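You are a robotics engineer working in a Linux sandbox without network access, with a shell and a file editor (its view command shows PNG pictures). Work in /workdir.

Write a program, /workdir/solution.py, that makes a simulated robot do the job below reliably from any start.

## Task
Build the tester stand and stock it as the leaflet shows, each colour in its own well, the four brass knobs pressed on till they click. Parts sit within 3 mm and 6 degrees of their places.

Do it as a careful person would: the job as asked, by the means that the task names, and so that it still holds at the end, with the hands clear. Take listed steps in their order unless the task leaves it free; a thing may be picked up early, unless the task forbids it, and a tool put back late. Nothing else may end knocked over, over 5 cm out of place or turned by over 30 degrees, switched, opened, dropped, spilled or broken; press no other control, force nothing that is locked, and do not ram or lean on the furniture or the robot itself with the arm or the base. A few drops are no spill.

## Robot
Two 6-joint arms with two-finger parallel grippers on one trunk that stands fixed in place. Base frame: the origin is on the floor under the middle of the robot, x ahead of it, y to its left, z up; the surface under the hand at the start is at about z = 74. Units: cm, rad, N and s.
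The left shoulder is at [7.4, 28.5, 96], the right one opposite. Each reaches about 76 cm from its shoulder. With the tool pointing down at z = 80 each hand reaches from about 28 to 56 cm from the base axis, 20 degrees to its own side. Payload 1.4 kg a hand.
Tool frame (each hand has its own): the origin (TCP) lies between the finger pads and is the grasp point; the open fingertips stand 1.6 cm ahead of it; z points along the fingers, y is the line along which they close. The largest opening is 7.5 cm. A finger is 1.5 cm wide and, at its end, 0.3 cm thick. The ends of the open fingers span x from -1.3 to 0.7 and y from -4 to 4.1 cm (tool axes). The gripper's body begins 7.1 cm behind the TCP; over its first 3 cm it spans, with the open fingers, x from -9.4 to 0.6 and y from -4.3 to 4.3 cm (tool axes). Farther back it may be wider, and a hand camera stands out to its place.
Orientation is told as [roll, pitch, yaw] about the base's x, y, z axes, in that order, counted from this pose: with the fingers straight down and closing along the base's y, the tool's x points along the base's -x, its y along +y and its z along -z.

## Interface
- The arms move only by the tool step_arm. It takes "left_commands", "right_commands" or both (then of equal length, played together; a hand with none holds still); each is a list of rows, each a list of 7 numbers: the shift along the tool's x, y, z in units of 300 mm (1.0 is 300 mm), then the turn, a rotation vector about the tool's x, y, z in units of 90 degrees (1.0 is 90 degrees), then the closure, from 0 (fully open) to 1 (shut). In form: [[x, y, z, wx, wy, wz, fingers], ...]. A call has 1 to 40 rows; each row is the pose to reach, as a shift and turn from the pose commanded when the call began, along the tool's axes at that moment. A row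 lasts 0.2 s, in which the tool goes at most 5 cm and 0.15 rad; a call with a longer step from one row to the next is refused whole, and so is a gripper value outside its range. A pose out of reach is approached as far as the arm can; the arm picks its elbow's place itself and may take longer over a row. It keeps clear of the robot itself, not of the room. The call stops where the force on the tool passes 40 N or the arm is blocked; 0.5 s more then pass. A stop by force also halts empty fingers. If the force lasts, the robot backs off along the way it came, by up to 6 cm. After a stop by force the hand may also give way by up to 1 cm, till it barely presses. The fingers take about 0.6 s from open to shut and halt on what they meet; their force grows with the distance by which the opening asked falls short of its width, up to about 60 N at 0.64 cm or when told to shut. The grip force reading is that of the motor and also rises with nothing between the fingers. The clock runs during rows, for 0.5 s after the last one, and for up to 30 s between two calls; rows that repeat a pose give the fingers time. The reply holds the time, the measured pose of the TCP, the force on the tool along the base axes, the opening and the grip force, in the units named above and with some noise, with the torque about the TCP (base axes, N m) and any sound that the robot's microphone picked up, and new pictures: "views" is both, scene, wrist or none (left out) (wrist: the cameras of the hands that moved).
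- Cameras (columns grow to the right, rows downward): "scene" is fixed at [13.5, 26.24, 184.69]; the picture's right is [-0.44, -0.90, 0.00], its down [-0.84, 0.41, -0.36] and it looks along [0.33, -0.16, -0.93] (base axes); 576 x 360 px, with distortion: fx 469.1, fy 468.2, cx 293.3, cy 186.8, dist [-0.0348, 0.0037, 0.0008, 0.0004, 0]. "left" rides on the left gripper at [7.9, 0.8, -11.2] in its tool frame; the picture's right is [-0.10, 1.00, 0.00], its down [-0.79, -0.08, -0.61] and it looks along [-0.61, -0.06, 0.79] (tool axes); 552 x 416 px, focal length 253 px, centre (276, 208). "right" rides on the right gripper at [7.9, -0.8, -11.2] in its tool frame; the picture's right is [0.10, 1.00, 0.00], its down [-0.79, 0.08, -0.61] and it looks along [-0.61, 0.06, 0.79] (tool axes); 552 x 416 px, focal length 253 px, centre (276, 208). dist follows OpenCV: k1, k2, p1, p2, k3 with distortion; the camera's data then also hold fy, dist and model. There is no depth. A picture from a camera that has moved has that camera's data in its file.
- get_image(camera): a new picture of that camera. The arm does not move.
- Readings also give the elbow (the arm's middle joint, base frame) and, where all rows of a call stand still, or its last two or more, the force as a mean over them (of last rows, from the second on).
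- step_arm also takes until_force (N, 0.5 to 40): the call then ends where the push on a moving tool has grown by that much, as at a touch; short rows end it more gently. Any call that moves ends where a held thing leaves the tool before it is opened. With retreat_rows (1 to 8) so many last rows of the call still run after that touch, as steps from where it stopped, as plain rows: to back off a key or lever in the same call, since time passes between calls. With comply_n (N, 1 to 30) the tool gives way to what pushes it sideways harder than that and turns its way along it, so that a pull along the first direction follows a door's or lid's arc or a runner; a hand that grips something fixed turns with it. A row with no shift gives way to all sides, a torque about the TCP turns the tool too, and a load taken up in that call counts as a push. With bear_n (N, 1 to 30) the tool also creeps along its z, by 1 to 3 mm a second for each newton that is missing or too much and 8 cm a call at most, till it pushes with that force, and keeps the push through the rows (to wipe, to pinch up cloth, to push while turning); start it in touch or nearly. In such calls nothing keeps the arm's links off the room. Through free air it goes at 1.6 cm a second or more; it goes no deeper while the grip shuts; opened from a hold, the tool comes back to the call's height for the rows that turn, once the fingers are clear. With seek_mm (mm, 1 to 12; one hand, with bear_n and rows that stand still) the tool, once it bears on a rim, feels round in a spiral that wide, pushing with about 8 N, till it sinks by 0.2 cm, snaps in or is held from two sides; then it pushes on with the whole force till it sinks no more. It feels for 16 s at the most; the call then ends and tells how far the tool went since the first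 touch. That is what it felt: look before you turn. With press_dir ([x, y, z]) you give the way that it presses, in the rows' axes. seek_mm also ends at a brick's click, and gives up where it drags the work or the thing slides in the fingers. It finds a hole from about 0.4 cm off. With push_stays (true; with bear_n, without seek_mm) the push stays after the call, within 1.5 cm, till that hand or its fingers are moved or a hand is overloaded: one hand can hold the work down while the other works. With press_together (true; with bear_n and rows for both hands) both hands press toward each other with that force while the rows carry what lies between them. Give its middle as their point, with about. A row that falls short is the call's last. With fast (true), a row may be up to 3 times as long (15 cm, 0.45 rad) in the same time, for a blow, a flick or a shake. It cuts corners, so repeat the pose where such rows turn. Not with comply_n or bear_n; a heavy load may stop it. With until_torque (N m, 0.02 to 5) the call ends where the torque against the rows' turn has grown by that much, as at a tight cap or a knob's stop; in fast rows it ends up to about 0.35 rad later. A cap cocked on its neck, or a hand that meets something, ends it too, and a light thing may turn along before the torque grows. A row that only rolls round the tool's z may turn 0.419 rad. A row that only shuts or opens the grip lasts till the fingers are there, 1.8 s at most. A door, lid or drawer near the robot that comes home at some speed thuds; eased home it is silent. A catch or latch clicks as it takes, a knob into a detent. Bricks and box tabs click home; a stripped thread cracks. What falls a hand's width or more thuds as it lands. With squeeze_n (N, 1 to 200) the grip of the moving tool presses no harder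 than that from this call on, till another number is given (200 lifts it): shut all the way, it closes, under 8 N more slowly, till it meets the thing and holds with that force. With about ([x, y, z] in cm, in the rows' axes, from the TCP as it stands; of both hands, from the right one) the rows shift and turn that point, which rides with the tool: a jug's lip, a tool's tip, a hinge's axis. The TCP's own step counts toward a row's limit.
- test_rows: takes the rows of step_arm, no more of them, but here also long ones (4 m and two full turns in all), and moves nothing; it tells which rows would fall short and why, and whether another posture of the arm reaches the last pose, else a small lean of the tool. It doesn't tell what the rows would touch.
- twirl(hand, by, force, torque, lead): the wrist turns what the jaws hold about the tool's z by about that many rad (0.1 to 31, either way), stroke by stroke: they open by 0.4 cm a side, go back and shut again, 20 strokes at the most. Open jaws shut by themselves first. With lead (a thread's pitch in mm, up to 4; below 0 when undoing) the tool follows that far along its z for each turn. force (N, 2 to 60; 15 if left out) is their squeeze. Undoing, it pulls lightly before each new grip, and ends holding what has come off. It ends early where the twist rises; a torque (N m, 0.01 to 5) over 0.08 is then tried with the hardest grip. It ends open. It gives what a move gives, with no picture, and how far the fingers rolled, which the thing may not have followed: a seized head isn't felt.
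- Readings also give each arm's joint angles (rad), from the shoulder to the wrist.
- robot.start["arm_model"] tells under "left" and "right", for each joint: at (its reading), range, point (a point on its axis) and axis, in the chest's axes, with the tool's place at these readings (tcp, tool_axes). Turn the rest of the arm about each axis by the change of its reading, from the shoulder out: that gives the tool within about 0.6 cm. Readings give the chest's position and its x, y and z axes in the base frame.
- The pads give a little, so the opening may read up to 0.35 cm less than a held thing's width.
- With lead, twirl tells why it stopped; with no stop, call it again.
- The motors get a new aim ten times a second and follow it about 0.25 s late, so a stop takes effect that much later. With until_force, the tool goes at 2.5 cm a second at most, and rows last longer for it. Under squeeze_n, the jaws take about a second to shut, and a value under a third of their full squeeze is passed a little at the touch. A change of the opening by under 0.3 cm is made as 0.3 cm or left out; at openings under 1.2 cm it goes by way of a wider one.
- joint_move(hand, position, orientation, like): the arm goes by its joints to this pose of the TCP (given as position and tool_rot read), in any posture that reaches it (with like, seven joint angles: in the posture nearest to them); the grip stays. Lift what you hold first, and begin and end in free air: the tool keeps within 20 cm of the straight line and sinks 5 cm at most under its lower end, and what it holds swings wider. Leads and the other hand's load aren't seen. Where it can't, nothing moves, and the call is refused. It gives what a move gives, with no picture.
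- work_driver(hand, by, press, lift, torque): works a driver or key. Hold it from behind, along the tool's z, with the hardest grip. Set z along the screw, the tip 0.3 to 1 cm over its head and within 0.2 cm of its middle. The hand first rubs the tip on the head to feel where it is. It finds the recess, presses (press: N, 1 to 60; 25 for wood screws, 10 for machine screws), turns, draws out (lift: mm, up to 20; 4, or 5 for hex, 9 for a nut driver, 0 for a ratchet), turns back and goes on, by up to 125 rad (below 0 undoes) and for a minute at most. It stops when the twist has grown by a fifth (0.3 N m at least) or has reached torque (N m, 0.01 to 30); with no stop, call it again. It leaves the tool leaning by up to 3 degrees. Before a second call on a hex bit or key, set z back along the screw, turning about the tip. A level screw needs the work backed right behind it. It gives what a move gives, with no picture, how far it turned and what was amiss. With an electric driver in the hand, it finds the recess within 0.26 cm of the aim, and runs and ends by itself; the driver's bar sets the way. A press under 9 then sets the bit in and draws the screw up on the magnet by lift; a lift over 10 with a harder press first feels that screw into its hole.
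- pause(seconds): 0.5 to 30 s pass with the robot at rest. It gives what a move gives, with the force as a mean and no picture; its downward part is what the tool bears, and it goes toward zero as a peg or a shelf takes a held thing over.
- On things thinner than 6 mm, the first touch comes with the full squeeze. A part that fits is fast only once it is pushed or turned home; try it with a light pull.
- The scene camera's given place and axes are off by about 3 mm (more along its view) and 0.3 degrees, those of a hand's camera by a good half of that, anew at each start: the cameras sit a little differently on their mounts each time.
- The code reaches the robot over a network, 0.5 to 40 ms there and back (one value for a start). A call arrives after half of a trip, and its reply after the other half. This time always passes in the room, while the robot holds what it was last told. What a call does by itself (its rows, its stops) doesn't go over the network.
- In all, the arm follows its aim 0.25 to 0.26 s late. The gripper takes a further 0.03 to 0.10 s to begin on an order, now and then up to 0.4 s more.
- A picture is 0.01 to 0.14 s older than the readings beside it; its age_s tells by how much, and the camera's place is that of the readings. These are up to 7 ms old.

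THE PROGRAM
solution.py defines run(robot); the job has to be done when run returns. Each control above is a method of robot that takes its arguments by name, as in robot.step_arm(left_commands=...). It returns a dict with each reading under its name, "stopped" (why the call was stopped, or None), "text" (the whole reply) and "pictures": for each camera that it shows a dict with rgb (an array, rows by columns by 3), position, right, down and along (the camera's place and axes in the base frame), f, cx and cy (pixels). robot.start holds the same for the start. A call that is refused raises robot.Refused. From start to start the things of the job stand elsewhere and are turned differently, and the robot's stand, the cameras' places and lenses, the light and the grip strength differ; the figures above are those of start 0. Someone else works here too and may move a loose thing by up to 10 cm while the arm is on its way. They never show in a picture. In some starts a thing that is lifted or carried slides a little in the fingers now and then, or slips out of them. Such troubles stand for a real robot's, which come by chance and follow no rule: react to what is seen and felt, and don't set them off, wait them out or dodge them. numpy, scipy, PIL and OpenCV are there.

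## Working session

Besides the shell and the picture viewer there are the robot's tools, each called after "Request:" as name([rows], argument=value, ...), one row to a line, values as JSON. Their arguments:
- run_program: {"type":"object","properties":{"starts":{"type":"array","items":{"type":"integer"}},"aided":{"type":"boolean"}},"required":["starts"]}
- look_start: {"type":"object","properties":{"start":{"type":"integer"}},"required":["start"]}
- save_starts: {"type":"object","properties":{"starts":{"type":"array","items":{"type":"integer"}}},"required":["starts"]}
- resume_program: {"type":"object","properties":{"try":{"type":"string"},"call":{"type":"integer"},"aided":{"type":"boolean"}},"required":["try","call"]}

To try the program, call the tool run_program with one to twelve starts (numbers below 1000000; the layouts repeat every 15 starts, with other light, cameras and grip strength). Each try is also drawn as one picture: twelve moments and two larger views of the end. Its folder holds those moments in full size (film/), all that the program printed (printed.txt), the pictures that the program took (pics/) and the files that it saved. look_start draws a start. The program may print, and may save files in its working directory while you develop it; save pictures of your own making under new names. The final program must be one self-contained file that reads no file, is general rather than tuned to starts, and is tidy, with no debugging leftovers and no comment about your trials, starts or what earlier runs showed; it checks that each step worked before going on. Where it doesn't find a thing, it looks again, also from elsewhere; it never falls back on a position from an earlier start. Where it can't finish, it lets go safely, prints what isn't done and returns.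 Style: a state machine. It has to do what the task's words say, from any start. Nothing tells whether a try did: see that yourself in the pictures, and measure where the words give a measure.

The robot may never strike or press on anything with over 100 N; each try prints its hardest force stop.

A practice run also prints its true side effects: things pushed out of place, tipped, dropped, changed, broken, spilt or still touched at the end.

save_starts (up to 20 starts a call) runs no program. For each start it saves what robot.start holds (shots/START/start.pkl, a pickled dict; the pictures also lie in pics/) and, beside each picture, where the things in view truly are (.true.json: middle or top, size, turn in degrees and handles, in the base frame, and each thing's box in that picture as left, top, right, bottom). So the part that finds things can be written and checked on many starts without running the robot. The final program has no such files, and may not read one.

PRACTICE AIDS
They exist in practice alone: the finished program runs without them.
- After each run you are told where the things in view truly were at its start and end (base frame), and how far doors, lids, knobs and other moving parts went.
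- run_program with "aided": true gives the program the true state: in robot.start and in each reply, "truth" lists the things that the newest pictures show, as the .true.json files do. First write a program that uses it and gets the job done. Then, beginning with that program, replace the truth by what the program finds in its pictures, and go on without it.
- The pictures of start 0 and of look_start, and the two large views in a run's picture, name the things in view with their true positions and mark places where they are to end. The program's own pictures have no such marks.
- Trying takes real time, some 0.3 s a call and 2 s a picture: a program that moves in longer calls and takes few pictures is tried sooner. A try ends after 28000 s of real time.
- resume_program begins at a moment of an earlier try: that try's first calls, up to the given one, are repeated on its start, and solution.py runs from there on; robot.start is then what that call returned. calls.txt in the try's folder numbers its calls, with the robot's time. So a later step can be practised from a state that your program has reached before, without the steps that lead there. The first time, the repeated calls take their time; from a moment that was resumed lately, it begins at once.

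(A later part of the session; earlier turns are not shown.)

```bash
cd /workdir && cat src/10_geom.py src/20_kin.py src/30_shapes.py src/32_parts.py
```

```text
import itertools
from functools import cached_property

import cv2
import numpy as np
from scipy.linalg import block_diag
from scipy.optimize import linear_sum_assignment
from scipy.spatial.transform import Rotation

TABLE = 74.0
UP = np.array([0.0, 0.0, 1.0])
rad = np.radians
norm = np.linalg.norm


# ---------------------------------------------------------------- rigid motions
# Poses are 4 x 4 matrices in cm; most of these functions also take stacks of them.

def rot_about(axis, angle):
    i, j = (axis + 1) % 3, (axis + 2) % 3
    R = np.zeros(np.shape(angle) + (3, 3))
    R[..., axis, axis] = 1
    R[..., i, i] = R[..., j, j] = np.cos(angle)
    R[..., j, i] = np.sin(angle)
    R[..., i, j] = -R[..., j, i]
    return R


def rot_x(angle):
    return rot_about(0, angle)


def rot_y(angle):
    return rot_about(1, angle)


def rot_z(angle):
    return rot_about(2, angle)


def rot(vector):
    return cv2.Rodrigues(np.asarray(vector, float))[0]


def rotvec(R):
    return Rotation.from_matrix(R).as_rotvec()


def frame(R=np.eye(3), p=(0, 0, 0)):
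    T = np.zeros(np.broadcast_shapes(R.shape[:-2], np.shape(p)[:-1]) + (4, 4))
    T[..., :3, :3], T[..., :3, 3], T[..., 3, 3] = R, p, 1
    return T


def shift(x=0.0, y=0.0, z=0.0):
    return frame(p=np.stack(np.broadcast_arrays(x, y, z), -1))


def flat(x, y, yaw=0.0, z=TABLE):
    return shift(x, y, z) @ frame(rot_z(yaw))


def inv(T):
    back = np.swapaxes(T[..., :3, :3], -1, -2)
    return frame(back, -(back @ T[..., :3, 3:])[..., 0])


def apply(T, points):
    points = np.asarray(points, float)
    moved = points @ np.swapaxes(T[..., :3, :3], -1, -2)
    return moved + (T[..., :3, 3] if points.ndim == 1 else T[..., None, :3, 3])


def twist(x):
    """The motion made of a shift x[:3] and a rotation vector x[3:]."""
    return frame(rot(x[3:]), x[:3])


def untwist(T):
    return np.r_[T[:3, 3], rotvec(T[:3, :3])]


def adjoint(T):
    """Carries a small twist from T's own axes into its parent's."""
    A = np.zeros((6, 6))
    A[:3, :3] = A[3:, 3:] = T[:3, :3]
    A[:3, 3:] = np.cross(T[:3, 3], T[:3, :3].T).T
    return A


def spreads(shifts, turns):
    """A twist's covariance from standard deviations in cm and degrees."""
    return np.diag(np.r_[np.broadcast_to(shifts, 3), rad(np.broadcast_to(turns, 3))] ** 2 + 1e-10)


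def yaw_of(T):
    return np.arctan2(T[..., 1, 0], T[..., 0, 0])


def tilt_of(T):
    return np.arccos(np.clip(T[..., 2, 2], -1, 1))


def wrap(angle):
    return (angle + np.pi) % (2 * np.pi) - np.pi


def grid(*axes):
    """Every combination of the given values, as one flat array for each axis."""
    return [a.ravel() for a in np.meshgrid(*[np.atleast_1d(a).astype(float) for a in axes], indexing="ij")]


# ---------------------------------------------------------------- arm kinematics
# Joints: swing, shoulder, elbow, wrist pitch, wrist bend, roll; the same signs on both arms.

TOOL_DOWN = np.diag([-1.0, 1.0, -1.0])
SHOULDER = {"left": np.array([6.0, 30.0, 96.0]), "right": np.array([6.0, -30.0, 96.0])}
MIRROR = {"left": 1.0, "right": -1.0}
UPPER_ARM, FOREARM, WRIST_LINK = 26.4, np.array([24.5, 0.0, 6.0]), 7.4
WRIST_IN_TOOL = np.array([-4.4, 0.0, -16.63])
JOINT_LOW = np.array([-2.5, -1.535, 0.245, -1.535, -1.535, -2.059])
JOINT_HIGH = np.array([2.5, 2.059, 3.054, 1.535, 1.535, 2.059])


def linkage(side, q):
    """The tool's pose, and each joint's point and axis."""
    R1 = rot_z(q[..., 0])
    R2 = R1 @ rot_y(q[..., 1])
    R3 = R2 @ rot_y(q[..., 2] - np.pi / 2)
    R4 = R3 @ rot_y(q[..., 3] - np.pi / 2)
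    R5 = R4 @ rot_x(-q[..., 4])
    R6 = R5 @ rot_z(-q[..., 5]) @ TOOL_DOWN
    shoulder = SHOULDER[side] + 2.0 * R1[..., 0]
    elbow = shoulder + UPPER_ARM * R2[..., 2]
    pitch = elbow + R3 @ FOREARM
    wrist = pitch - WRIST_LINK * R4[..., 2]
    points = np.stack([SHOULDER[side] + 0 * shoulder, shoulder, elbow, pitch, wrist, wrist], -2)
    axes = np.stack([R1[..., 2], R1[..., 1], R1[..., 1], R1[..., 1], -R4[..., 0], -R5[..., 2]], -2)
    return frame(R6, wrist - R6 @ WRIST_IN_TOOL), points, axes


def forward(side, q):
    return linkage(side, q)[0]


def jacobian(side, q, point):
    """How a point that rides on the tool shifts (rows 0 to 2) and turns (3 to 5) with each joint."""
    _, points, axes = linkage(side, q)
    return np.vstack([np.cross(axes, point - points).T, axes.T])


def inverse(side, T):
    """The joints for a tool pose; beyond the arm's reach, the elbow comes out under its limit."""
    x, y, z = np.moveaxis(apply(T, WRIST_IN_TOOL) - SHOULDER[side], -1, 0)
    swing = np.arctan2(y, x)
    along = (rot_z(-swing) @ T[..., :3, :3])[..., 2]
    bend = -np.arcsin(np.clip(along[..., 1], -1, 1))
    lean = np.arctan2(-along[..., 0], -along[..., 2])
    out, up = np.hypot(x, y) - 2.0 + WRIST_LINK * np.sin(lean), z + WRIST_LINK * np.cos(lean)
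    forearm = norm(FOREARM)
    cosine = (out ** 2 + up ** 2 - UPPER_ARM ** 2 - forearm ** 2) / (2 * UPPER_ARM * forearm)
    fold = np.arccos(np.clip(cosine, -1, 1))
    elbow = fold + np.arctan2(FOREARM[2], FOREARM[0])
    shoulder = np.arctan2(out, up) - np.arctan2(forearm * np.sin(fold), UPPER_ARM + forearm * np.cos(fold))
    rest = np.swapaxes(rot_z(swing) @ rot_y(lean) @ rot_x(-bend), -1, -2) @ T[..., :3, :3] @ TOOL_DOWN
    pitch = lean - shoulder - elbow + np.pi
    return np.stack([swing, shoulder, elbow - 2 * np.maximum(cosine - 1, 0), pitch, bend, -yaw_of(rest)], -1)


def joint_room(q):
    """How far the tightest joint is from where it stops being of use, in rad."""
    margins = np.array([0, 0, 0.15, 0, 0.15, 0])
    return np.minimum(q - JOINT_LOW - margins, JOINT_HIGH - q - [0, 0, 0, 0, 0.15, 0]).min(-1)


def within_reach(q, margin=0.0):
    return np.clip(q, JOINT_LOW + 0.02 + margin, JOINT_HIGH - 0.02 - margin)


def tool_pose(position, yaw=0.0, pitch=0.0):
    """Fingers down, then leant forward by pitch and turned to face yaw."""
    return frame(rot_z(yaw) @ rot_y(-np.asarray(pitch)) @ TOOL_DOWN, position)


# ---------------------------------------------------------------- shapes of the things

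def line(a, b, step=0.5):
    """Samples along a straight edge: rows of point and direction."""
    a, b = np.array(a, float), np.array(b, float)
    length = norm(b - a)
    trim = min(0.2, length / 3)
    at = np.linspace(trim, length - trim, max(2, int(length / step)))
    along = (b - a) / length
    return np.hstack([a + at[:, None] * along, np.tile(along, (len(at), 1))])


def outline(corners, step=0.5):
    return np.vstack([line(a, b, step) for a, b in zip(corners, corners[1:] + corners[:1])])


def oblong(x, y, z, half_x, half_y, step=0.5):
    return outline([(x + i * half_x, y + j * half_y, z) for i, j in ((-1, -1), (1, -1), (1, 1), (-1, 1))], step)


def ring(x, y, z, radius, count=20):
    a = np.arange(count) * 2 * np.pi / count
    return np.c_[x + radius * np.cos(a), y + radius * np.sin(a), z + 0 * a, -np.sin(a), np.cos(a), 0 * a]


def block(half_x, half_y, top, bottom=0.0, step=0.5):
    uprights = [line((x, y, bottom), (x, y, top), step) for x in (-half_x, half_x) for y in (-half_y, half_y)]
    return np.vstack([oblong(0, 0, z, half_x, half_y, step) for z in (bottom, top)] + uprights)


class Shape:
    """Edges to look for, and solids that hide and obstruct, about the middle of a thing's underside.

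    boxes: (x0, y0, z0, x1, y1, z1). rods: upright cylinders (x, y, radius, z0, z1).
    flanks: stretches of rod (the same five numbers) whose two sides show as edges. glass: rods that hide nothing.
    spots: for each colour, points that show it. crisp: the least share of its edges that a picture of it shows.
    """

    def __init__(self, edges=(), boxes=(), rods=(), flanks=(), glass=(), spots=None, crisp=0.75):
        self.edges = np.vstack(edges) if len(edges) else np.zeros((0, 6))
        self.boxes = np.array(boxes, float).reshape(-1, 6)
        self.rods = np.array(rods, float).reshape(-1, 5)
        self.flanks = np.array(flanks, float).reshape(-1, 5)
        self.all_rods = np.vstack([self.rods, np.reshape(glass, (-1, 5))])
        self.spots, self.crisp = spots or {}, crisp
        around = [(x - r, y - r, z0, x + r, y + r, z1) for x, y, r, z0, z1 in self.all_rods]
        corners = np.vstack([self.boxes, np.reshape(around, (-1, 6))]).reshape(-1, 3)
        self.low, self.high = corners.min(0), corners.max(0)

    def edges_from(self, eye):
        found = [self.edges]
        for x, y, radius, z0, z1 in self.flanks:
            to_eye = eye[:2] - (x, y)
            turn = np.arccos(min(1.0, radius / norm(to_eye)))
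            for a in np.arctan2(to_eye[1], to_eye[0]) + np.array([turn, -turn]):
                px, py = x + radius * np.cos(a), y + radius * np.sin(a)
                found.append(line((px, py, z0 - 0.1), (px, py, z1 + 0.1), 0.15))
        return np.vstack(found)

    def hides(self, points, eye, inset=0.06):
        ray = points - eye
        ray[np.abs(ray) < 1e-9] = 1e-9
        hidden = np.zeros(len(points), bool)
        for box in self.boxes:
            a, b = (box[:3] + inset - eye) / ray, (box[3:] - inset - eye) / ray
            enter, leave = np.minimum(a, b).max(1), np.maximum(a, b).min(1)
            hidden |= (enter < leave) & (enter < 1) & (leave > 0)
        for x, y, radius, z0, z1 in self.rods:
            start = eye[:2] - (x, y)
            a, b = (ray[:, :2] ** 2).sum(1), ray[:, :2] @ start
            root = np.sqrt(np.maximum(b * b - a * (start @ start - (radius - inset) ** 2), 0))
            low, high = (z0 + inset - eye[2]) / ray[:, 2], (z1 - inset - eye[2]) / ray[:, 2]
            enter = np.maximum((-b - root) / a, np.minimum(low, high))
            leave = np.minimum((-b + root) / a, np.maximum(low, high))
            hidden |= (enter < leave) & (enter < 1) & (leave > 0)
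        return hidden

    def distance(self, points):
        """How far each point is from the solids; below zero inside."""
        least = np.full(len(points), np.inf)
        for box in self.boxes:
            gap = np.maximum(box[:3] - points, points - box[3:])
            least = np.minimum(least, norm(np.maximum(gap, 0), axis=1) + np.minimum(gap.max(1), 0))
        for x, y, radius, z0, z1 in self.all_rods:
            gap = np.c_[norm(points[:, :2] - (x, y), axis=1) - radius, np.maximum(z0 - points[:, 2], points[:, 2] - z1)]
            least = np.minimum(least, norm(np.maximum(gap, 0), axis=1) + np.minimum(gap.max(1), 0))
        return least


def slab(half_x, half_y, height):
    return -half_x, -half_y, 0, half_x, half_y, height



def wells(x, ys, z, radius, count=20):
    return [ring(x, y, z - 0.04, radius, count) for y in ys]


def lattice(xs, ys, zs):
    return np.column_stack(grid(xs, ys, zs))


def stepped_panel():
    profile = [(-5.5, 0), (5.5, 0), (5.5, HIGH_STEP), (-0.1, HIGH_STEP), (-0.1, LOW_STEP), (-5.5, LOW_STEP)]
    edges = [outline([(x, y, z) for x, z in profile]) for y in (-0.6, 0.6)]
    edges += [line((x, -0.6, z), (x, 0.6, z), 0.3) for x, z in profile]
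    edges += [ring(x, 0, z, 0.29, 10) for x, z in PINS]
    return Shape(edges, [slab(5.5, 0.6, LOW_STEP), (-0.1, -0.6, 0, 5.5, 0.6, HIGH_STEP)],
                 [(x, 0, 0.3, z, z + PIN) for x, z in PINS], [(x, 0, 0.29, z + 0.1, z + PIN - 0.3) for x, z in PINS],
                 spots={"shaded walnut": np.vstack([lattice((-4, -1), 0, 3), lattice((1, 4), 0, 7.5)])})


def tester_bottle(colour):
    rings = ((8.2, 0.845, 16), (6.33, 0.845, 16), (3.81, 1.535, 24), (1.98, 1.535, 24), (0.98, 1.28, 20))
    return Shape([ring(0, 0, *r) for r in rings], rods=[(0, 0, 0.85, 5.5, 8.2), (0, 0, 1.3, 1.0, 5.3), (0, 0, 1.54, 1.98, 3.81)],
                 flanks=[(0, 0, 0.845, 6.5, 8.0), (0, 0, 1.28, 4.0, 4.9), (0, 0, 1.535, 2.1, 3.7)],
                 glass=[(0, 0, 1.54, 0, 5.9)], spots={colour: lattice(0, (-0.4, 0.4), (3.9, 6.0, 7.0, 8.0))}, crisp=0.55)


def printed_leaflet():
    rules = [line((0, -20.1, z), (0, 20.1, z), 1.5) for z in (9.45, 18.25, 27.0)]
    sheet = outline([(0, -21.05, 0), (0, 21.05, 0), (0, 21.05, 30.1), (0, -21.05, 30.1)], 1.0)
    plan = outline([(0, -7.4, 1.15), (0, -17.85, 1.15), (0, -17.85, 8.0), (0, -7.4, 8.0)], 0.3)
    return Shape([sheet, plan] + rules, [(0, -21.05, 0, 0.3, 21.05, 30.1)],
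                 spots={"print": lattice(0, (-8.2, -11.4, -13.8, -16.2), (1.6, 3.2))})


BASE_TOP, SHELF_TOP, RACK_TOP, TRAY_TOP = 2.4, 1.4, 2.0, 1.8
SLOT_X, SIDE_YS, WELL_YS = 3.0, (12.5, -12.5), (7.0, 0.0, -7.0)
FRONT_ROW_X, JAR_Y, HOLDER_YS = -6.6, 9.0, (2.0, -2.0, -6.0, -10.0)
LOW_STEP, HIGH_STEP, PIN = 4.6, 9.0, 2.2
PINS = ((-2.85, LOW_STEP), (2.25, HIGH_STEP))
UPPER_HOLE_X, UPPER_WELL_X, BOARD_SLOT_X = -0.5, -0.72, 1.9
POCKET_YS, TRAY_YS = (-11.55, -6.05), (6.75, 2.25, -2.25, -6.75)
PANEL_DEPTH, BOARD_DEPTH, WELL_DEPTH, JAR_DEPTH, PEG = 1.5, 1.0, 0.7, 0.8, 1.2
PLAN_DOTS = [(0, y, z) for z in (6.35, 4.6) for y in (-10.15, -12.6, -15.08)]

BASE = Shape([block(9.8, 15.0, BASE_TOP, 0.3)] + wells(FRONT_ROW_X, [JAR_Y], BASE_TOP, 2.19, 24)
             + [oblong(SLOT_X, y, BASE_TOP - 0.03, 5.57, 0.67) for y in SIDE_YS]
             + wells(FRONT_ROW_X, HOLDER_YS, BASE_TOP, 0.31, 8), [slab(9.8, 15.0, BASE_TOP)],
             spots={"walnut": lattice((-8.8, -3.5, 3, 8.8), (-14, -7, 0, 7, 14), BASE_TOP)})
PANEL = stepped_panel()
SHELF_SPOTS = {"maple": lattice((-1.6, 0.8), (-13.5, -10, -3.5, 3.5, 10, 13.5), SHELF_TOP)}
PLAIN_SHELF = Shape([block(2.5, 14.5, SHELF_TOP)] + wells(0, SIDE_YS, SHELF_TOP, 0.35, 10) + wells(0, WELL_YS, SHELF_TOP, 1.63),
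                    [slab(2.5, 14.5, SHELF_TOP)], spots=SHELF_SPOTS)
SLOTTED_SHELF = Shape([block(2.8, 14.5, SHELF_TOP), oblong(BOARD_SLOT_X, 0, SHELF_TOP - 0.03, 0.25, 8.08)]
                      + wells(UPPER_HOLE_X, SIDE_YS, SHELF_TOP, 0.35, 10) + wells(UPPER_WELL_X, WELL_YS, SHELF_TOP, 1.63),
                      [slab(2.8, 14.5, SHELF_TOP)], spots=SHELF_SPOTS)
BOARD = Shape([block(0.2, 8.0, 12.5)], [slab(0.2, 8.0, 12.5)], spots={"maroon": lattice(-0.2, (-7, -2.5, 2.5, 7), (2.6, 5, 7, 11.8))})
RACK = Shape([block(6.3, 13.25, RACK_TOP)] + [oblong(0, y, RACK_TOP - 0.03, 5.6, 0.7) for y in POCKET_YS],
             [slab(6.3, 13.25, RACK_TOP)], spots={"grey": lattice(-5, (-2, 3, 8, 12), RACK_TOP)}, crisp=0.7)
TRAY = Shape([block(4.2, 9.0, TRAY_TOP)], [slab(4.2, 9.0, TRAY_TOP)],
             spots={"grey": lattice((-3.4, 0.5), (-8.3, -4.5, 0, 4.5, 8.3), TRAY_TOP)}, crisp=0.68)
KNOB = Shape([ring(0, 0, 0, 0.675, 16), ring(0, 0, 1.74, 0.59, 16)], rods=[(0, 0, 0.68, 0, 1.75)],
             flanks=[(0, 0, 0.675, 0.1, 1.0), (0, 0, 0.66, 1.3, 1.6)], spots={"brass": lattice(0, 0, (0.5, 1.2))})
HOLDER = Shape([ring(0, 0, PEG, 0.59, 16), ring(0, 0, 3.4, 0.59, 16)] + [line((0, y, 3.8), (0, y, 8.4), 0.3) for y in (-0.36, 0.36)],
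               [(-0.07, -0.35, 3.4, 0.07, 0.35, 8.4)], [(0, 0, 0.6, PEG, 3.4), (0, 0, 0.28, 0, PEG)],
               [(0, 0, 0.59, PEG + 0.1, 3.3), (0, 0, 0.27, 0.3, PEG - 0.1)], spots={"grey": lattice(0, 0, (1.8, 2.8))})
JAR = Shape([ring(0, 0, z, r, 24) for z, r in ((4.95, 2.04), (3.7, 2.07), (2.9, 2.1), (1.66, 2.1), (0.1, 2.05))],
            rods=[(0, 0, 2.08, 0, 5.0)], flanks=[(0, 0, 2.06, 0.4, 1.6), (0, 0, 2.07, 4.0, 4.7)],
            spots={"lid": lattice((-1, 1), (-1, 1), 4.95), "coffee": lattice(-1.9, (-0.8, 0, 0.8), (0.9, 3.3)),
                   "label": lattice(-1.95, (-0.8, 0, 0.8), 2.3)}, crisp=0.65)
LEAFLET = printed_leaflet()
EASEL = Shape(boxes=[(0.5, -21, 0, 15.0, 21, 0.5)], crisp=0.7)
```

```bash
cd /workdir && cat src/35_belief.py src/40_vision.py
```

```text
# ---------------------------------------------------------------- what is known, and how well

class Belief:
    """One Kalman filter over the errors in the poses of arms, cameras and things.

    Each member has a slot in the error vector, tells how its pose (a twist in its own axes)
    depends on that vector, and takes corrections.
    """

    def __init__(self):
        self.members, self.covariance = [], np.zeros((0, 0))

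    def join(self, member, covariance):
        self.members.append(member)
        self.covariance = block_diag(self.covariance, covariance)
        return slice(len(self.covariance) - len(covariance), len(self.covariance))

    def spread(self, H):
        return H @ self.covariance @ H.T

    def learn(self, H, prior, x, posterior):
        """Takes in that H times the errors, once spread as prior, has been narrowed to x and posterior."""
        gain = np.linalg.solve(prior, H @ self.covariance).T
        self.covariance -= gain @ (prior - posterior) @ gain.T
        self.covariance = (self.covariance + self.covariance.T) / 2
        for member in self.members:
            member.correct(gain[member.slot] @ x)

    def measure(self, H, x, deviation):
        self.learn(H, self.spread(H) + deviation ** 2 * np.eye(len(x)), x, 0)

    def loosen(self, slot, covariance, kept=1.0):
        self.covariance[slot] *= kept
        self.covariance[:, slot] *= kept
        self.covariance[slot, slot] += covariance

    def redefine(self, slot, H):
        F = np.eye(len(self.covariance))
        F[slot] = H
        self.covariance = F @ self.covariance @ F.T


class Thing:
    """Something whose place is kept relative to what carries it: another thing, an arm, or the table (None)."""

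    def __init__(self, belief, name, shape=None, grip=None):
        self.belief, self.name, self.shape, self.grip = belief, name, shape, grip
        self.place = self.carrier = None
        self.slot = belief.join(self, spreads(0, 0))

    @property
    def root(self):
        return self.carrier.root if isinstance(self.carrier, Thing) else self

    @property
    def known(self):
        return self.root.place is not None

    @property
    def pose(self):
        return self.place if self.carrier is None else self.carrier.pose @ self.place

    def sensitivity(self):
        if self.carrier is None:
            H = np.zeros((6, len(self.belief.covariance)))
        else:
            H = adjoint(inv(self.place)) @ self.carrier.sensitivity()
        H[:, self.slot] += np.eye(6)
        return H

    def sensitivity_from(self, other):
        """The same for the pose as seen from another member."""
        return self.sensitivity() - adjoint(inv(self.pose) @ other.pose) @ other.sensitivity()

    def correct(self, change):
        if self.place is not None:
            self.place = self.place @ twist(change)

    def loosen(self, covariance):
        self.belief.loosen(self.slot, covariance)

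    def put(self, carrier, place, covariance):
        self.carrier, self.place = carrier, place
        self.belief.loosen(self.slot, covariance, kept=0.0)
        return self

    def hand_over(self, carrier):
        self.belief.redefine(self.slot, self.sensitivity_from(carrier))
        self.carrier, self.place = carrier, inv(carrier.pose) @ self.pose


class Limb:
    """An arm's true pose from its readings: each joint is off by a constant, the tool by a twist that changes as it moves."""

    OFFSETS = np.diag(np.array([0.01, 0.018, 0.012, 0.022, 0.03, 0.07]) ** 2)
    FLEX, JITTER = spreads(0.25, 0.45), spreads(0.05, 0.15)

    def __init__(self, belief, side):
        self.belief, self.side, self.q, self.width = belief, side, None, None
        self.offsets, self.flex = np.zeros(6), np.zeros(6)
        self.slot = belief.join(self, block_diag(self.OFFSETS, self.FLEX))
        self.camera = Thing(belief, "camera").put(self, nominal_mount(side), spreads(0.13, 0.2))

    def pose_at(self, q):
        return forward(self.side, q + self.offsets) @ twist(self.flex)

    def joints_for(self, pose):
        return inverse(self.side, pose @ inv(twist(self.flex))) - self.offsets

    @property
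    def pose(self):
        return self.pose_at(self.q)

    def sensitivity(self):
        pose, H = self.pose, np.zeros((6, len(self.belief.covariance)))
        own = block_diag(pose[:3, :3].T, pose[:3, :3].T) @ jacobian(self.side, self.q + self.offsets, pose[:3, 3])
        H[:, self.slot] = np.hstack([own, np.eye(6)])
        return H

    def correct(self, change):
        self.offsets, self.flex = self.offsets + change[:6], self.flex + change[6:]

    def read(self, reply):
        angles = Rotation.from_euler("xyz", reply[f"{self.side}_tool_rot"])
        q = inverse(self.side, frame(angles.as_matrix() @ TOOL_DOWN, reply[f"{self.side}_position"]))
        moved = 0.0 if self.q is None else norm(q - self.q)
        kept = np.exp(-moved / 0.9)
        noise = (1 - kept ** 2) * self.FLEX + min(0.1 + moved / 0.01, 1) * self.JITTER
        self.belief.loosen(slice(self.slot.start + 6, self.slot.stop), noise, kept)
        self.q, self.flex, self.width = q, kept * self.flex, reply[f"{self.side}_width"]


# ---------------------------------------------------------------- pictures

CAMERA_PLACE = np.array([7.9, 0.8, -11.2])
CAMERA_AXES = np.array([[-0.096, 0.9954, 0.001], [-0.786, -0.076, -0.6135], [-0.6107, -0.059, 0.7897]])
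FINGER = np.array([(0.65, 0.0, 1.3), (0.65, 0.3, 1.3), (-0.7, 0.0, 1.5), (-0.7, 0.3, 1.5), (0.65, 0.7, -1.6), (-3.1, 0.0, -1.6),
                   (0.65, 2.4, -5.2), (-5.2, 0.0, -3.9), (0.65, 2.4, -7.1), (0.65, 0.0, -7.1), (-5.2, 0.0, -7.1)])
COLOURS = {"walnut": (0.62, 0.44, 0.33), "shaded walnut": (0.4, 0.28, 0.2), "maple": (1.1, 0.93, 0.7), "maroon": (0.34, 0.15, 0.15),
           "grey": (0.56, 0.58, 0.6), "brass": (0.6, 0.46, 0.17), "coffee": (0.25, 0.19, 0.16), "print": (0.45, 0.35, 0.31),
           "lid": (0.65, 0.6, 0.59), "label": (0.6, 0.53, 0.38),
           "green": (0.33, 0.68, 0.32), "orange": (1.1, 0.66, 0.37), "blue": (0.26, 0.41, 0.85),
           "pink": (1.02, 0.63, 0.78), "purple": (0.6, 0.38, 0.85), "red": (0.78, 0.26, 0.24)}


def nominal_mount(side):
    m = MIRROR[side]
    axes = CAMERA_AXES * [1, m, 1] * np.array([m, 1, 1])[:, None]
    return frame(Rotation.from_matrix(axes.T).as_matrix(), CAMERA_PLACE * [1, m, 1])


def chroma(rgb):
    return rgb / (np.sum(rgb, -1, keepdims=True) + 1e-6)


def likeness(rgb, name):
    """How much white-balanced colours look like the named one, from 0 to 1."""
    wanted = np.array(COLOURS[name])
    leeway = 0.02 + 0.25 * norm(chroma(wanted) - 1 / 3)
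    lightness = np.log((rgb.sum(-1) + 0.03) / wanted.sum()) / (0.15 + 4 * leeway)
    return np.exp(-0.5 * ((chroma(rgb) - chroma(wanted)) ** 2).sum(-1) / leeway ** 2 - 0.5 * lightness ** 2)


class Picture:
    """A hand camera's picture. It is of use until that arm moves."""

    def __init__(self, data, limb, white=None):
        rgb = np.asarray(data["rgb"], np.float32)
        self.camera, self.focal = limb.camera, data["f"]
        self.centre = np.array([data["cx"] - 0.5, data["cy"] - 0.5])
        self.size = np.array(rgb.shape[1::-1])
        self.white = np.percentile(rgb[:self.size[1] // 2:4, ::4], 90, axis=(0, 1)).astype(np.float32) if white is None else white
        self.colour, self.colour_maps = rgb / self.white, {}
        self.smooth = cv2.GaussianBlur(self.colour ** 0.8, (0, 0), 0.6)
        self.blocked = np.zeros(rgb.shape[:2], np.uint8)
        self.block_fingers(limb, 4)
        self.block_out(limb, [(0.7, y, z) for y in (-6.5, 6.5) for z in (-6.7, -11.0)], 4)

    def pixels(self, in_camera):
        return in_camera[..., :2] / np.maximum(in_camera[..., 2:], 0.5) * self.focal + self.centre

    def index(self, pixels):
        whole = np.clip(pixels.round().astype(int), 0, self.size - 1)
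        return whole[..., 1], whole[..., 0]

    def block_out(self, limb, in_tool, margin):
        points = apply(inv(self.camera.pose) @ limb.pose, in_tool)
        if points[:, 2].min() > 0.5:
            hull = cv2.convexHull(np.clip(self.pixels(points), -5000, 5000).round().astype(np.int32))
            cv2.fillConvexPoly(self.blocked, hull, 1)
            cv2.polylines(self.blocked, [hull], True, 1, 2 * margin + 1)

    def block_spheres(self, centres, radii):
        for point, radius in zip(apply(inv(self.camera.pose), centres), radii):
            if point[2] > radius + 1:
                cv2.circle(self.blocked, self.pixels(point).round().astype(int).tolist(), int(self.focal * radius / point[2]), 1, -1)

    def block_fingers(self, limb, margin):
        for sign in (1, -1):
            finger = (FINGER + [0, limb.width / 2, 0]) * [1, sign, 1]
            for part in (finger[:6], finger[4:]):
                self.block_out(limb, part, margin)

    def shows(self, pixels):
        return ((pixels > 3) & (pixels < self.size - 4)).all(-1) & (self.blocked[self.index(pixels)] == 0)

    @cached_property
    def response(self):
        """For eight directions, the strength of the best edge across it within three pixels."""
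        gx, gy = (cv2.Sobel(self.smooth, cv2.CV_32F, *order) / 8 for order in ((1, 0), (0, 1)))
        xx, xy, yy = (gx * gx).sum(2), (gx * gy).sum(2), (gy * gy).sum(2)
        strength = np.minimum(np.sqrt(xx + yy) / 0.08, 1) * (self.blocked == 0)
        direction = np.arctan2(2 * xy, xx - yy)
        disc = cv2.getStructuringElement(cv2.MORPH_ELLIPSE, (7, 7))
        maps = [strength * np.maximum(np.cos(direction - k * np.pi / 4), 0) ** 2 for k in range(8)]
        return np.array([cv2.GaussianBlur(cv2.dilate(m, disc), (0, 0), 1.5) for m in maps])

    def colour_scores(self, colour, in_camera):
        if colour not in self.colour_maps:
            scores = np.where(self.blocked, 0, cv2.blur(likeness(self.colour, colour), (3, 3)) - 0.2)
            scores[[0, -1]] = scores[:, [0, -1]] = 0
            self.colour_maps[colour] = scores
        return self.colour_maps[colour][self.index(self.pixels(in_camera))]

    def project(self, T, edges):
        """Edge samples under one pose in the camera's axes, or a stack of poses: points, pixels and normals."""
        points = apply(T, edges[:, :3])
        pixels = self.pixels(points)
        along = self.pixels(apply(T, edges[:, :3] + 0.01 * edges[:, 3:])) - pixels
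        along /= norm(along, axis=-1, keepdims=True) + 1e-12
        return points, pixels, along[..., ::-1] * (-1, 1)

    def edge_scores(self, poses, edges):
        _, pixels, normals = self.project(poses, edges)
        bins = np.round(np.arctan2(normals[..., 1], normals[..., 0]) * 8 / np.pi).astype(int) % 8
        return np.where(self.shows(pixels), self.response[(bins, *self.index(pixels))] - 0.3, 0).mean(-1), pixels

    def nearest_edges(self, pixels, normals, reach):
        """Along each normal, the offset of the likeliest edge within reach pixels, and how clear it is (0 to 1)."""
        offsets = np.arange(-reach - 1.5, reach + 1.6, 0.5)
        tangents = normals[:, ::-1] * (1, -1)
        profile = 0
        for aside in (-1, 0, 1):
            at = (pixels[:, None] + offsets[:, None] * normals[:, None] + aside * tangents[:, None]).astype(np.float32)
            profile = profile + cv2.remap(self.smooth, at[..., 0], at[..., 1], cv2.INTER_LINEAR, borderMode=cv2.BORDER_REPLICATE) / 3
        slope = norm(profile[:, 2:] - profile[:, :-2], axis=2)
        before, here, after, offsets = slope[:, :-2], slope[:, 1:-1], slope[:, 2:], offsets[2:-2]
        merit = np.sqrt(here) * ((here >= before) & (here >= after)) * np.exp(-0.5 * (offsets / reach) ** 2)
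        best = np.arange(len(pixels)), merit.argmax(1)
        fine = 0.25 * (before[best] - after[best]) / np.minimum(before[best] - 2 * here[best] + after[best], -1e-9)
        clarity = np.clip((here[best] - 0.015) / 0.06, 0, 1) * (merit[best] > 0)
        return offsets[best[1]] + np.clip(fine, -0.5, 0.5), clarity


def distinct_best(scores, pixels, apart, keep):
    chosen = []
    for i in np.argsort(-scores)[:300]:
        if all(np.abs(pixels[i] - pixels[k]).mean() > apart for k in chosen):
            chosen.append(i)
        if len(chosen) == keep:
            break
    return chosen


class Fit:
    """Matches the edges of things that move as one to a picture.

    The unknown is a twist of the first thing as the camera sees it; the belief, and any slack, hold it to zero.
    """

    INDEPENDENT = 20

    def __init__(self, picture, group, others=(), slack=0):
        self.picture, self.thing, self.slack = picture, group[0], slack
        back = inv(self.thing.pose)
        self.group = [(t, back @ t.pose) for t in group]
        self.solids = self.group + [(t, back @ t.pose) for t in others if t not in group]
        self.guess = inv(back @ picture.camera.pose)
        self.H = self.thing.sensitivity_from(picture.camera)
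        self.prior = self.thing.belief.spread(self.H) + spreads(0.015, 0.05) + slack
        self.x = np.zeros(6)
        self.edges = self.visible_edges()
        points, pixels, _ = picture.project(self.guess, self.edges)
        self.count = int((picture.shows(pixels) & (points[:, 2] > 1)).sum())
        self.share = self.surprise = 0

    @property
    def relative(self):
        return self.guess @ twist(self.x)

    def unhidden(self, points, solids):
        eye, clear = inv(self.relative)[:3, 3], np.ones(len(points), bool)
        for thing, T in solids:
            back = inv(T)
            clear &= ~thing.shape.hides(apply(back, points), apply(back, eye))
        return clear

    def visible_edges(self):
        eye, edges = inv(self.relative)[:3, 3], []
        for thing, T in self.group:
            own = thing.shape.edges_from(apply(inv(T), eye))
            edges.append(np.hstack([apply(T, own[:, :3]), own[:, 3:] @ T[:3, :3].T]))
        edges = np.vstack(edges)
        return edges[self.unhidden(edges[:, :3], self.solids)]

    def refine(self, x, reaches):
        """The twist that puts the edges on those nearby, with the rows, misses and weights of that match."""
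        picture, information = self.picture, np.linalg.inv(self.prior)
        for reach in reaches:
            points, pixels, normals = picture.project(self.guess @ twist(x), self.edges)
            seen = picture.shows(pixels) & (points[:, 2] > 1)
            if seen.sum() < 6:
                return x, np.zeros((0, 6)), np.zeros(0), np.zeros(0), np.zeros(0)
            own, normals = self.edges[seen, :3], normals[seen]
            offsets, clarity = picture.nearest_edges(pixels[seen], normals, reach)
            targets = pixels[seen] + offsets[:, None] * normals
            for _ in range(4):
                T = self.guess @ twist(x)
                points = apply(T, own)
                misses = ((targets - picture.pixels(points)) * normals).sum(1)
                pull = np.c_[normals, -(normals * points[:, :2]).sum(1) / points[:, 2]] * picture.focal / points[:, 2:]
                J = np.c_[pull @ self.guess[:3, :3], np.cross(own, pull @ T[:3, :3])]
                weights = clarity / (1 + (misses / (0.25 * reach)) ** 2) / (0.4 * reach) ** 2
                step = np.linalg.solve(J.T @ (J * weights[:, None]) + information, J.T @ (weights * misses) - information @ x)
                x, misses = x + step, misses - J @ step
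        return x, J, misses, weights, clarity

    def starts(self):
        """The guess and, if the edges may be far from it, the best of many random twists."""
        edges = self.edges[::max(1, len(self.edges) // 80)]
        xs = np.random.default_rng(0).multivariate_normal(np.zeros(6), self.prior, 2500, method="eigh")
        poses = self.guess @ frame(Rotation.from_rotvec(xs[:, 3:]).as_matrix(), xs[:, :3])
        scatter = self.picture.pixels(apply(poses[:30], edges[:, :3]))
        scatter = np.median(norm(scatter.std(0), axis=1))
        if scatter < 1.5:
            return [np.zeros(6)], (4, 2.5)
        draws = int(min(25 * scatter ** 2, len(xs)))
        scores, pixels = self.picture.edge_scores(poses[:draws], edges)
        return [np.zeros(6)] + list(xs[distinct_best(scores, pixels, 2.5, 5)]), (6, 4, 2.5)

    def run(self):
        if self.count < 8:
            return self
        information, best = np.linalg.inv(self.prior), -np.inf
        starts, reaches = self.starts()
        for x in starts:
            x, _, misses, _, clarity = self.refine(x, reaches)
            merit = (clarity * np.exp(-0.5 * (misses / 0.6) ** 2) - 0.25).sum() - 0.5 * x @ information @ x
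            if merit > best:
                best, self.x = merit, x
        self.edges = self.visible_edges()
        self.x, J, misses, weights, clarity = self.refine(self.x, (2.5, 1.5, 1.5))
        self.count = len(misses)
        self.share = ((np.abs(misses) < 0.8) & (clarity > 0.1)).sum() / max(self.count, 1)
        weights = weights * min(1, self.INDEPENDENT / max(self.count, 1))
        self.weight, self.pull = J.T @ (J * weights[:, None]), J.T @ (weights * (misses + J @ self.x))
        estimate = np.linalg.solve(self.weight + information, self.pull)
        self.surprise = np.sqrt(estimate @ information @ estimate)
        return self

    def tint(self):
        """How well the colours agree where the things should show them; None if none is in sight."""
        agreement = []
        for thing, T in self.group:
            for colour, points in thing.shape.spots.items():
                points = apply(T, points)
                pixels = self.picture.pixels(apply(self.relative, points))
                seen = self.picture.shows(pixels) & self.unhidden(points, [s for s in self.solids if s[0] is not thing])
                agreement += list(likeness(self.picture.colour[self.picture.index(pixels[seen])], colour))
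        return np.mean(agreement) if agreement else None

    def accept(self, slack=0):
        self.thing.loosen(self.slack + slack)
        posterior = np.linalg.inv(self.weight + np.linalg.inv(self.prior + slack))
        self.thing.belief.learn(self.H, self.prior + slack, posterior @ self.pull, posterior)


def likely_places(picture, group, places, keep=4):
    """Of many places for the group's first thing, those where colours and edges agree best with the picture."""
    back, to_camera = inv(group[0].pose), inv(picture.camera.pose)
    middles = apply(to_camera, places[:, :3, 3] + 2 * UP)
    pixels = picture.pixels(middles)
    places = places[(middles[:, 2] > 3) & ((pixels > -60) & (pixels < picture.size + 60)).all(1)]
    if len(places) == 0:
        return []
    tints = np.hstack([picture.colour_scores(colour, apply(to_camera @ places, apply(back @ thing.pose, points)))
                       for thing in group for colour, points in thing.shape.spots.items()]).mean(1)
    order = np.argsort(-tints)[:2500]
    places, tints = places[order], tints[order]
    group[0].place = places[0]
    edges = Fit(picture, group).edges
    scores, pixels = picture.edge_scores(to_camera @ places, edges[::max(1, len(edges) // 80)])
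    return places[distinct_best(scores + tints, pixels, 6, keep)]
```

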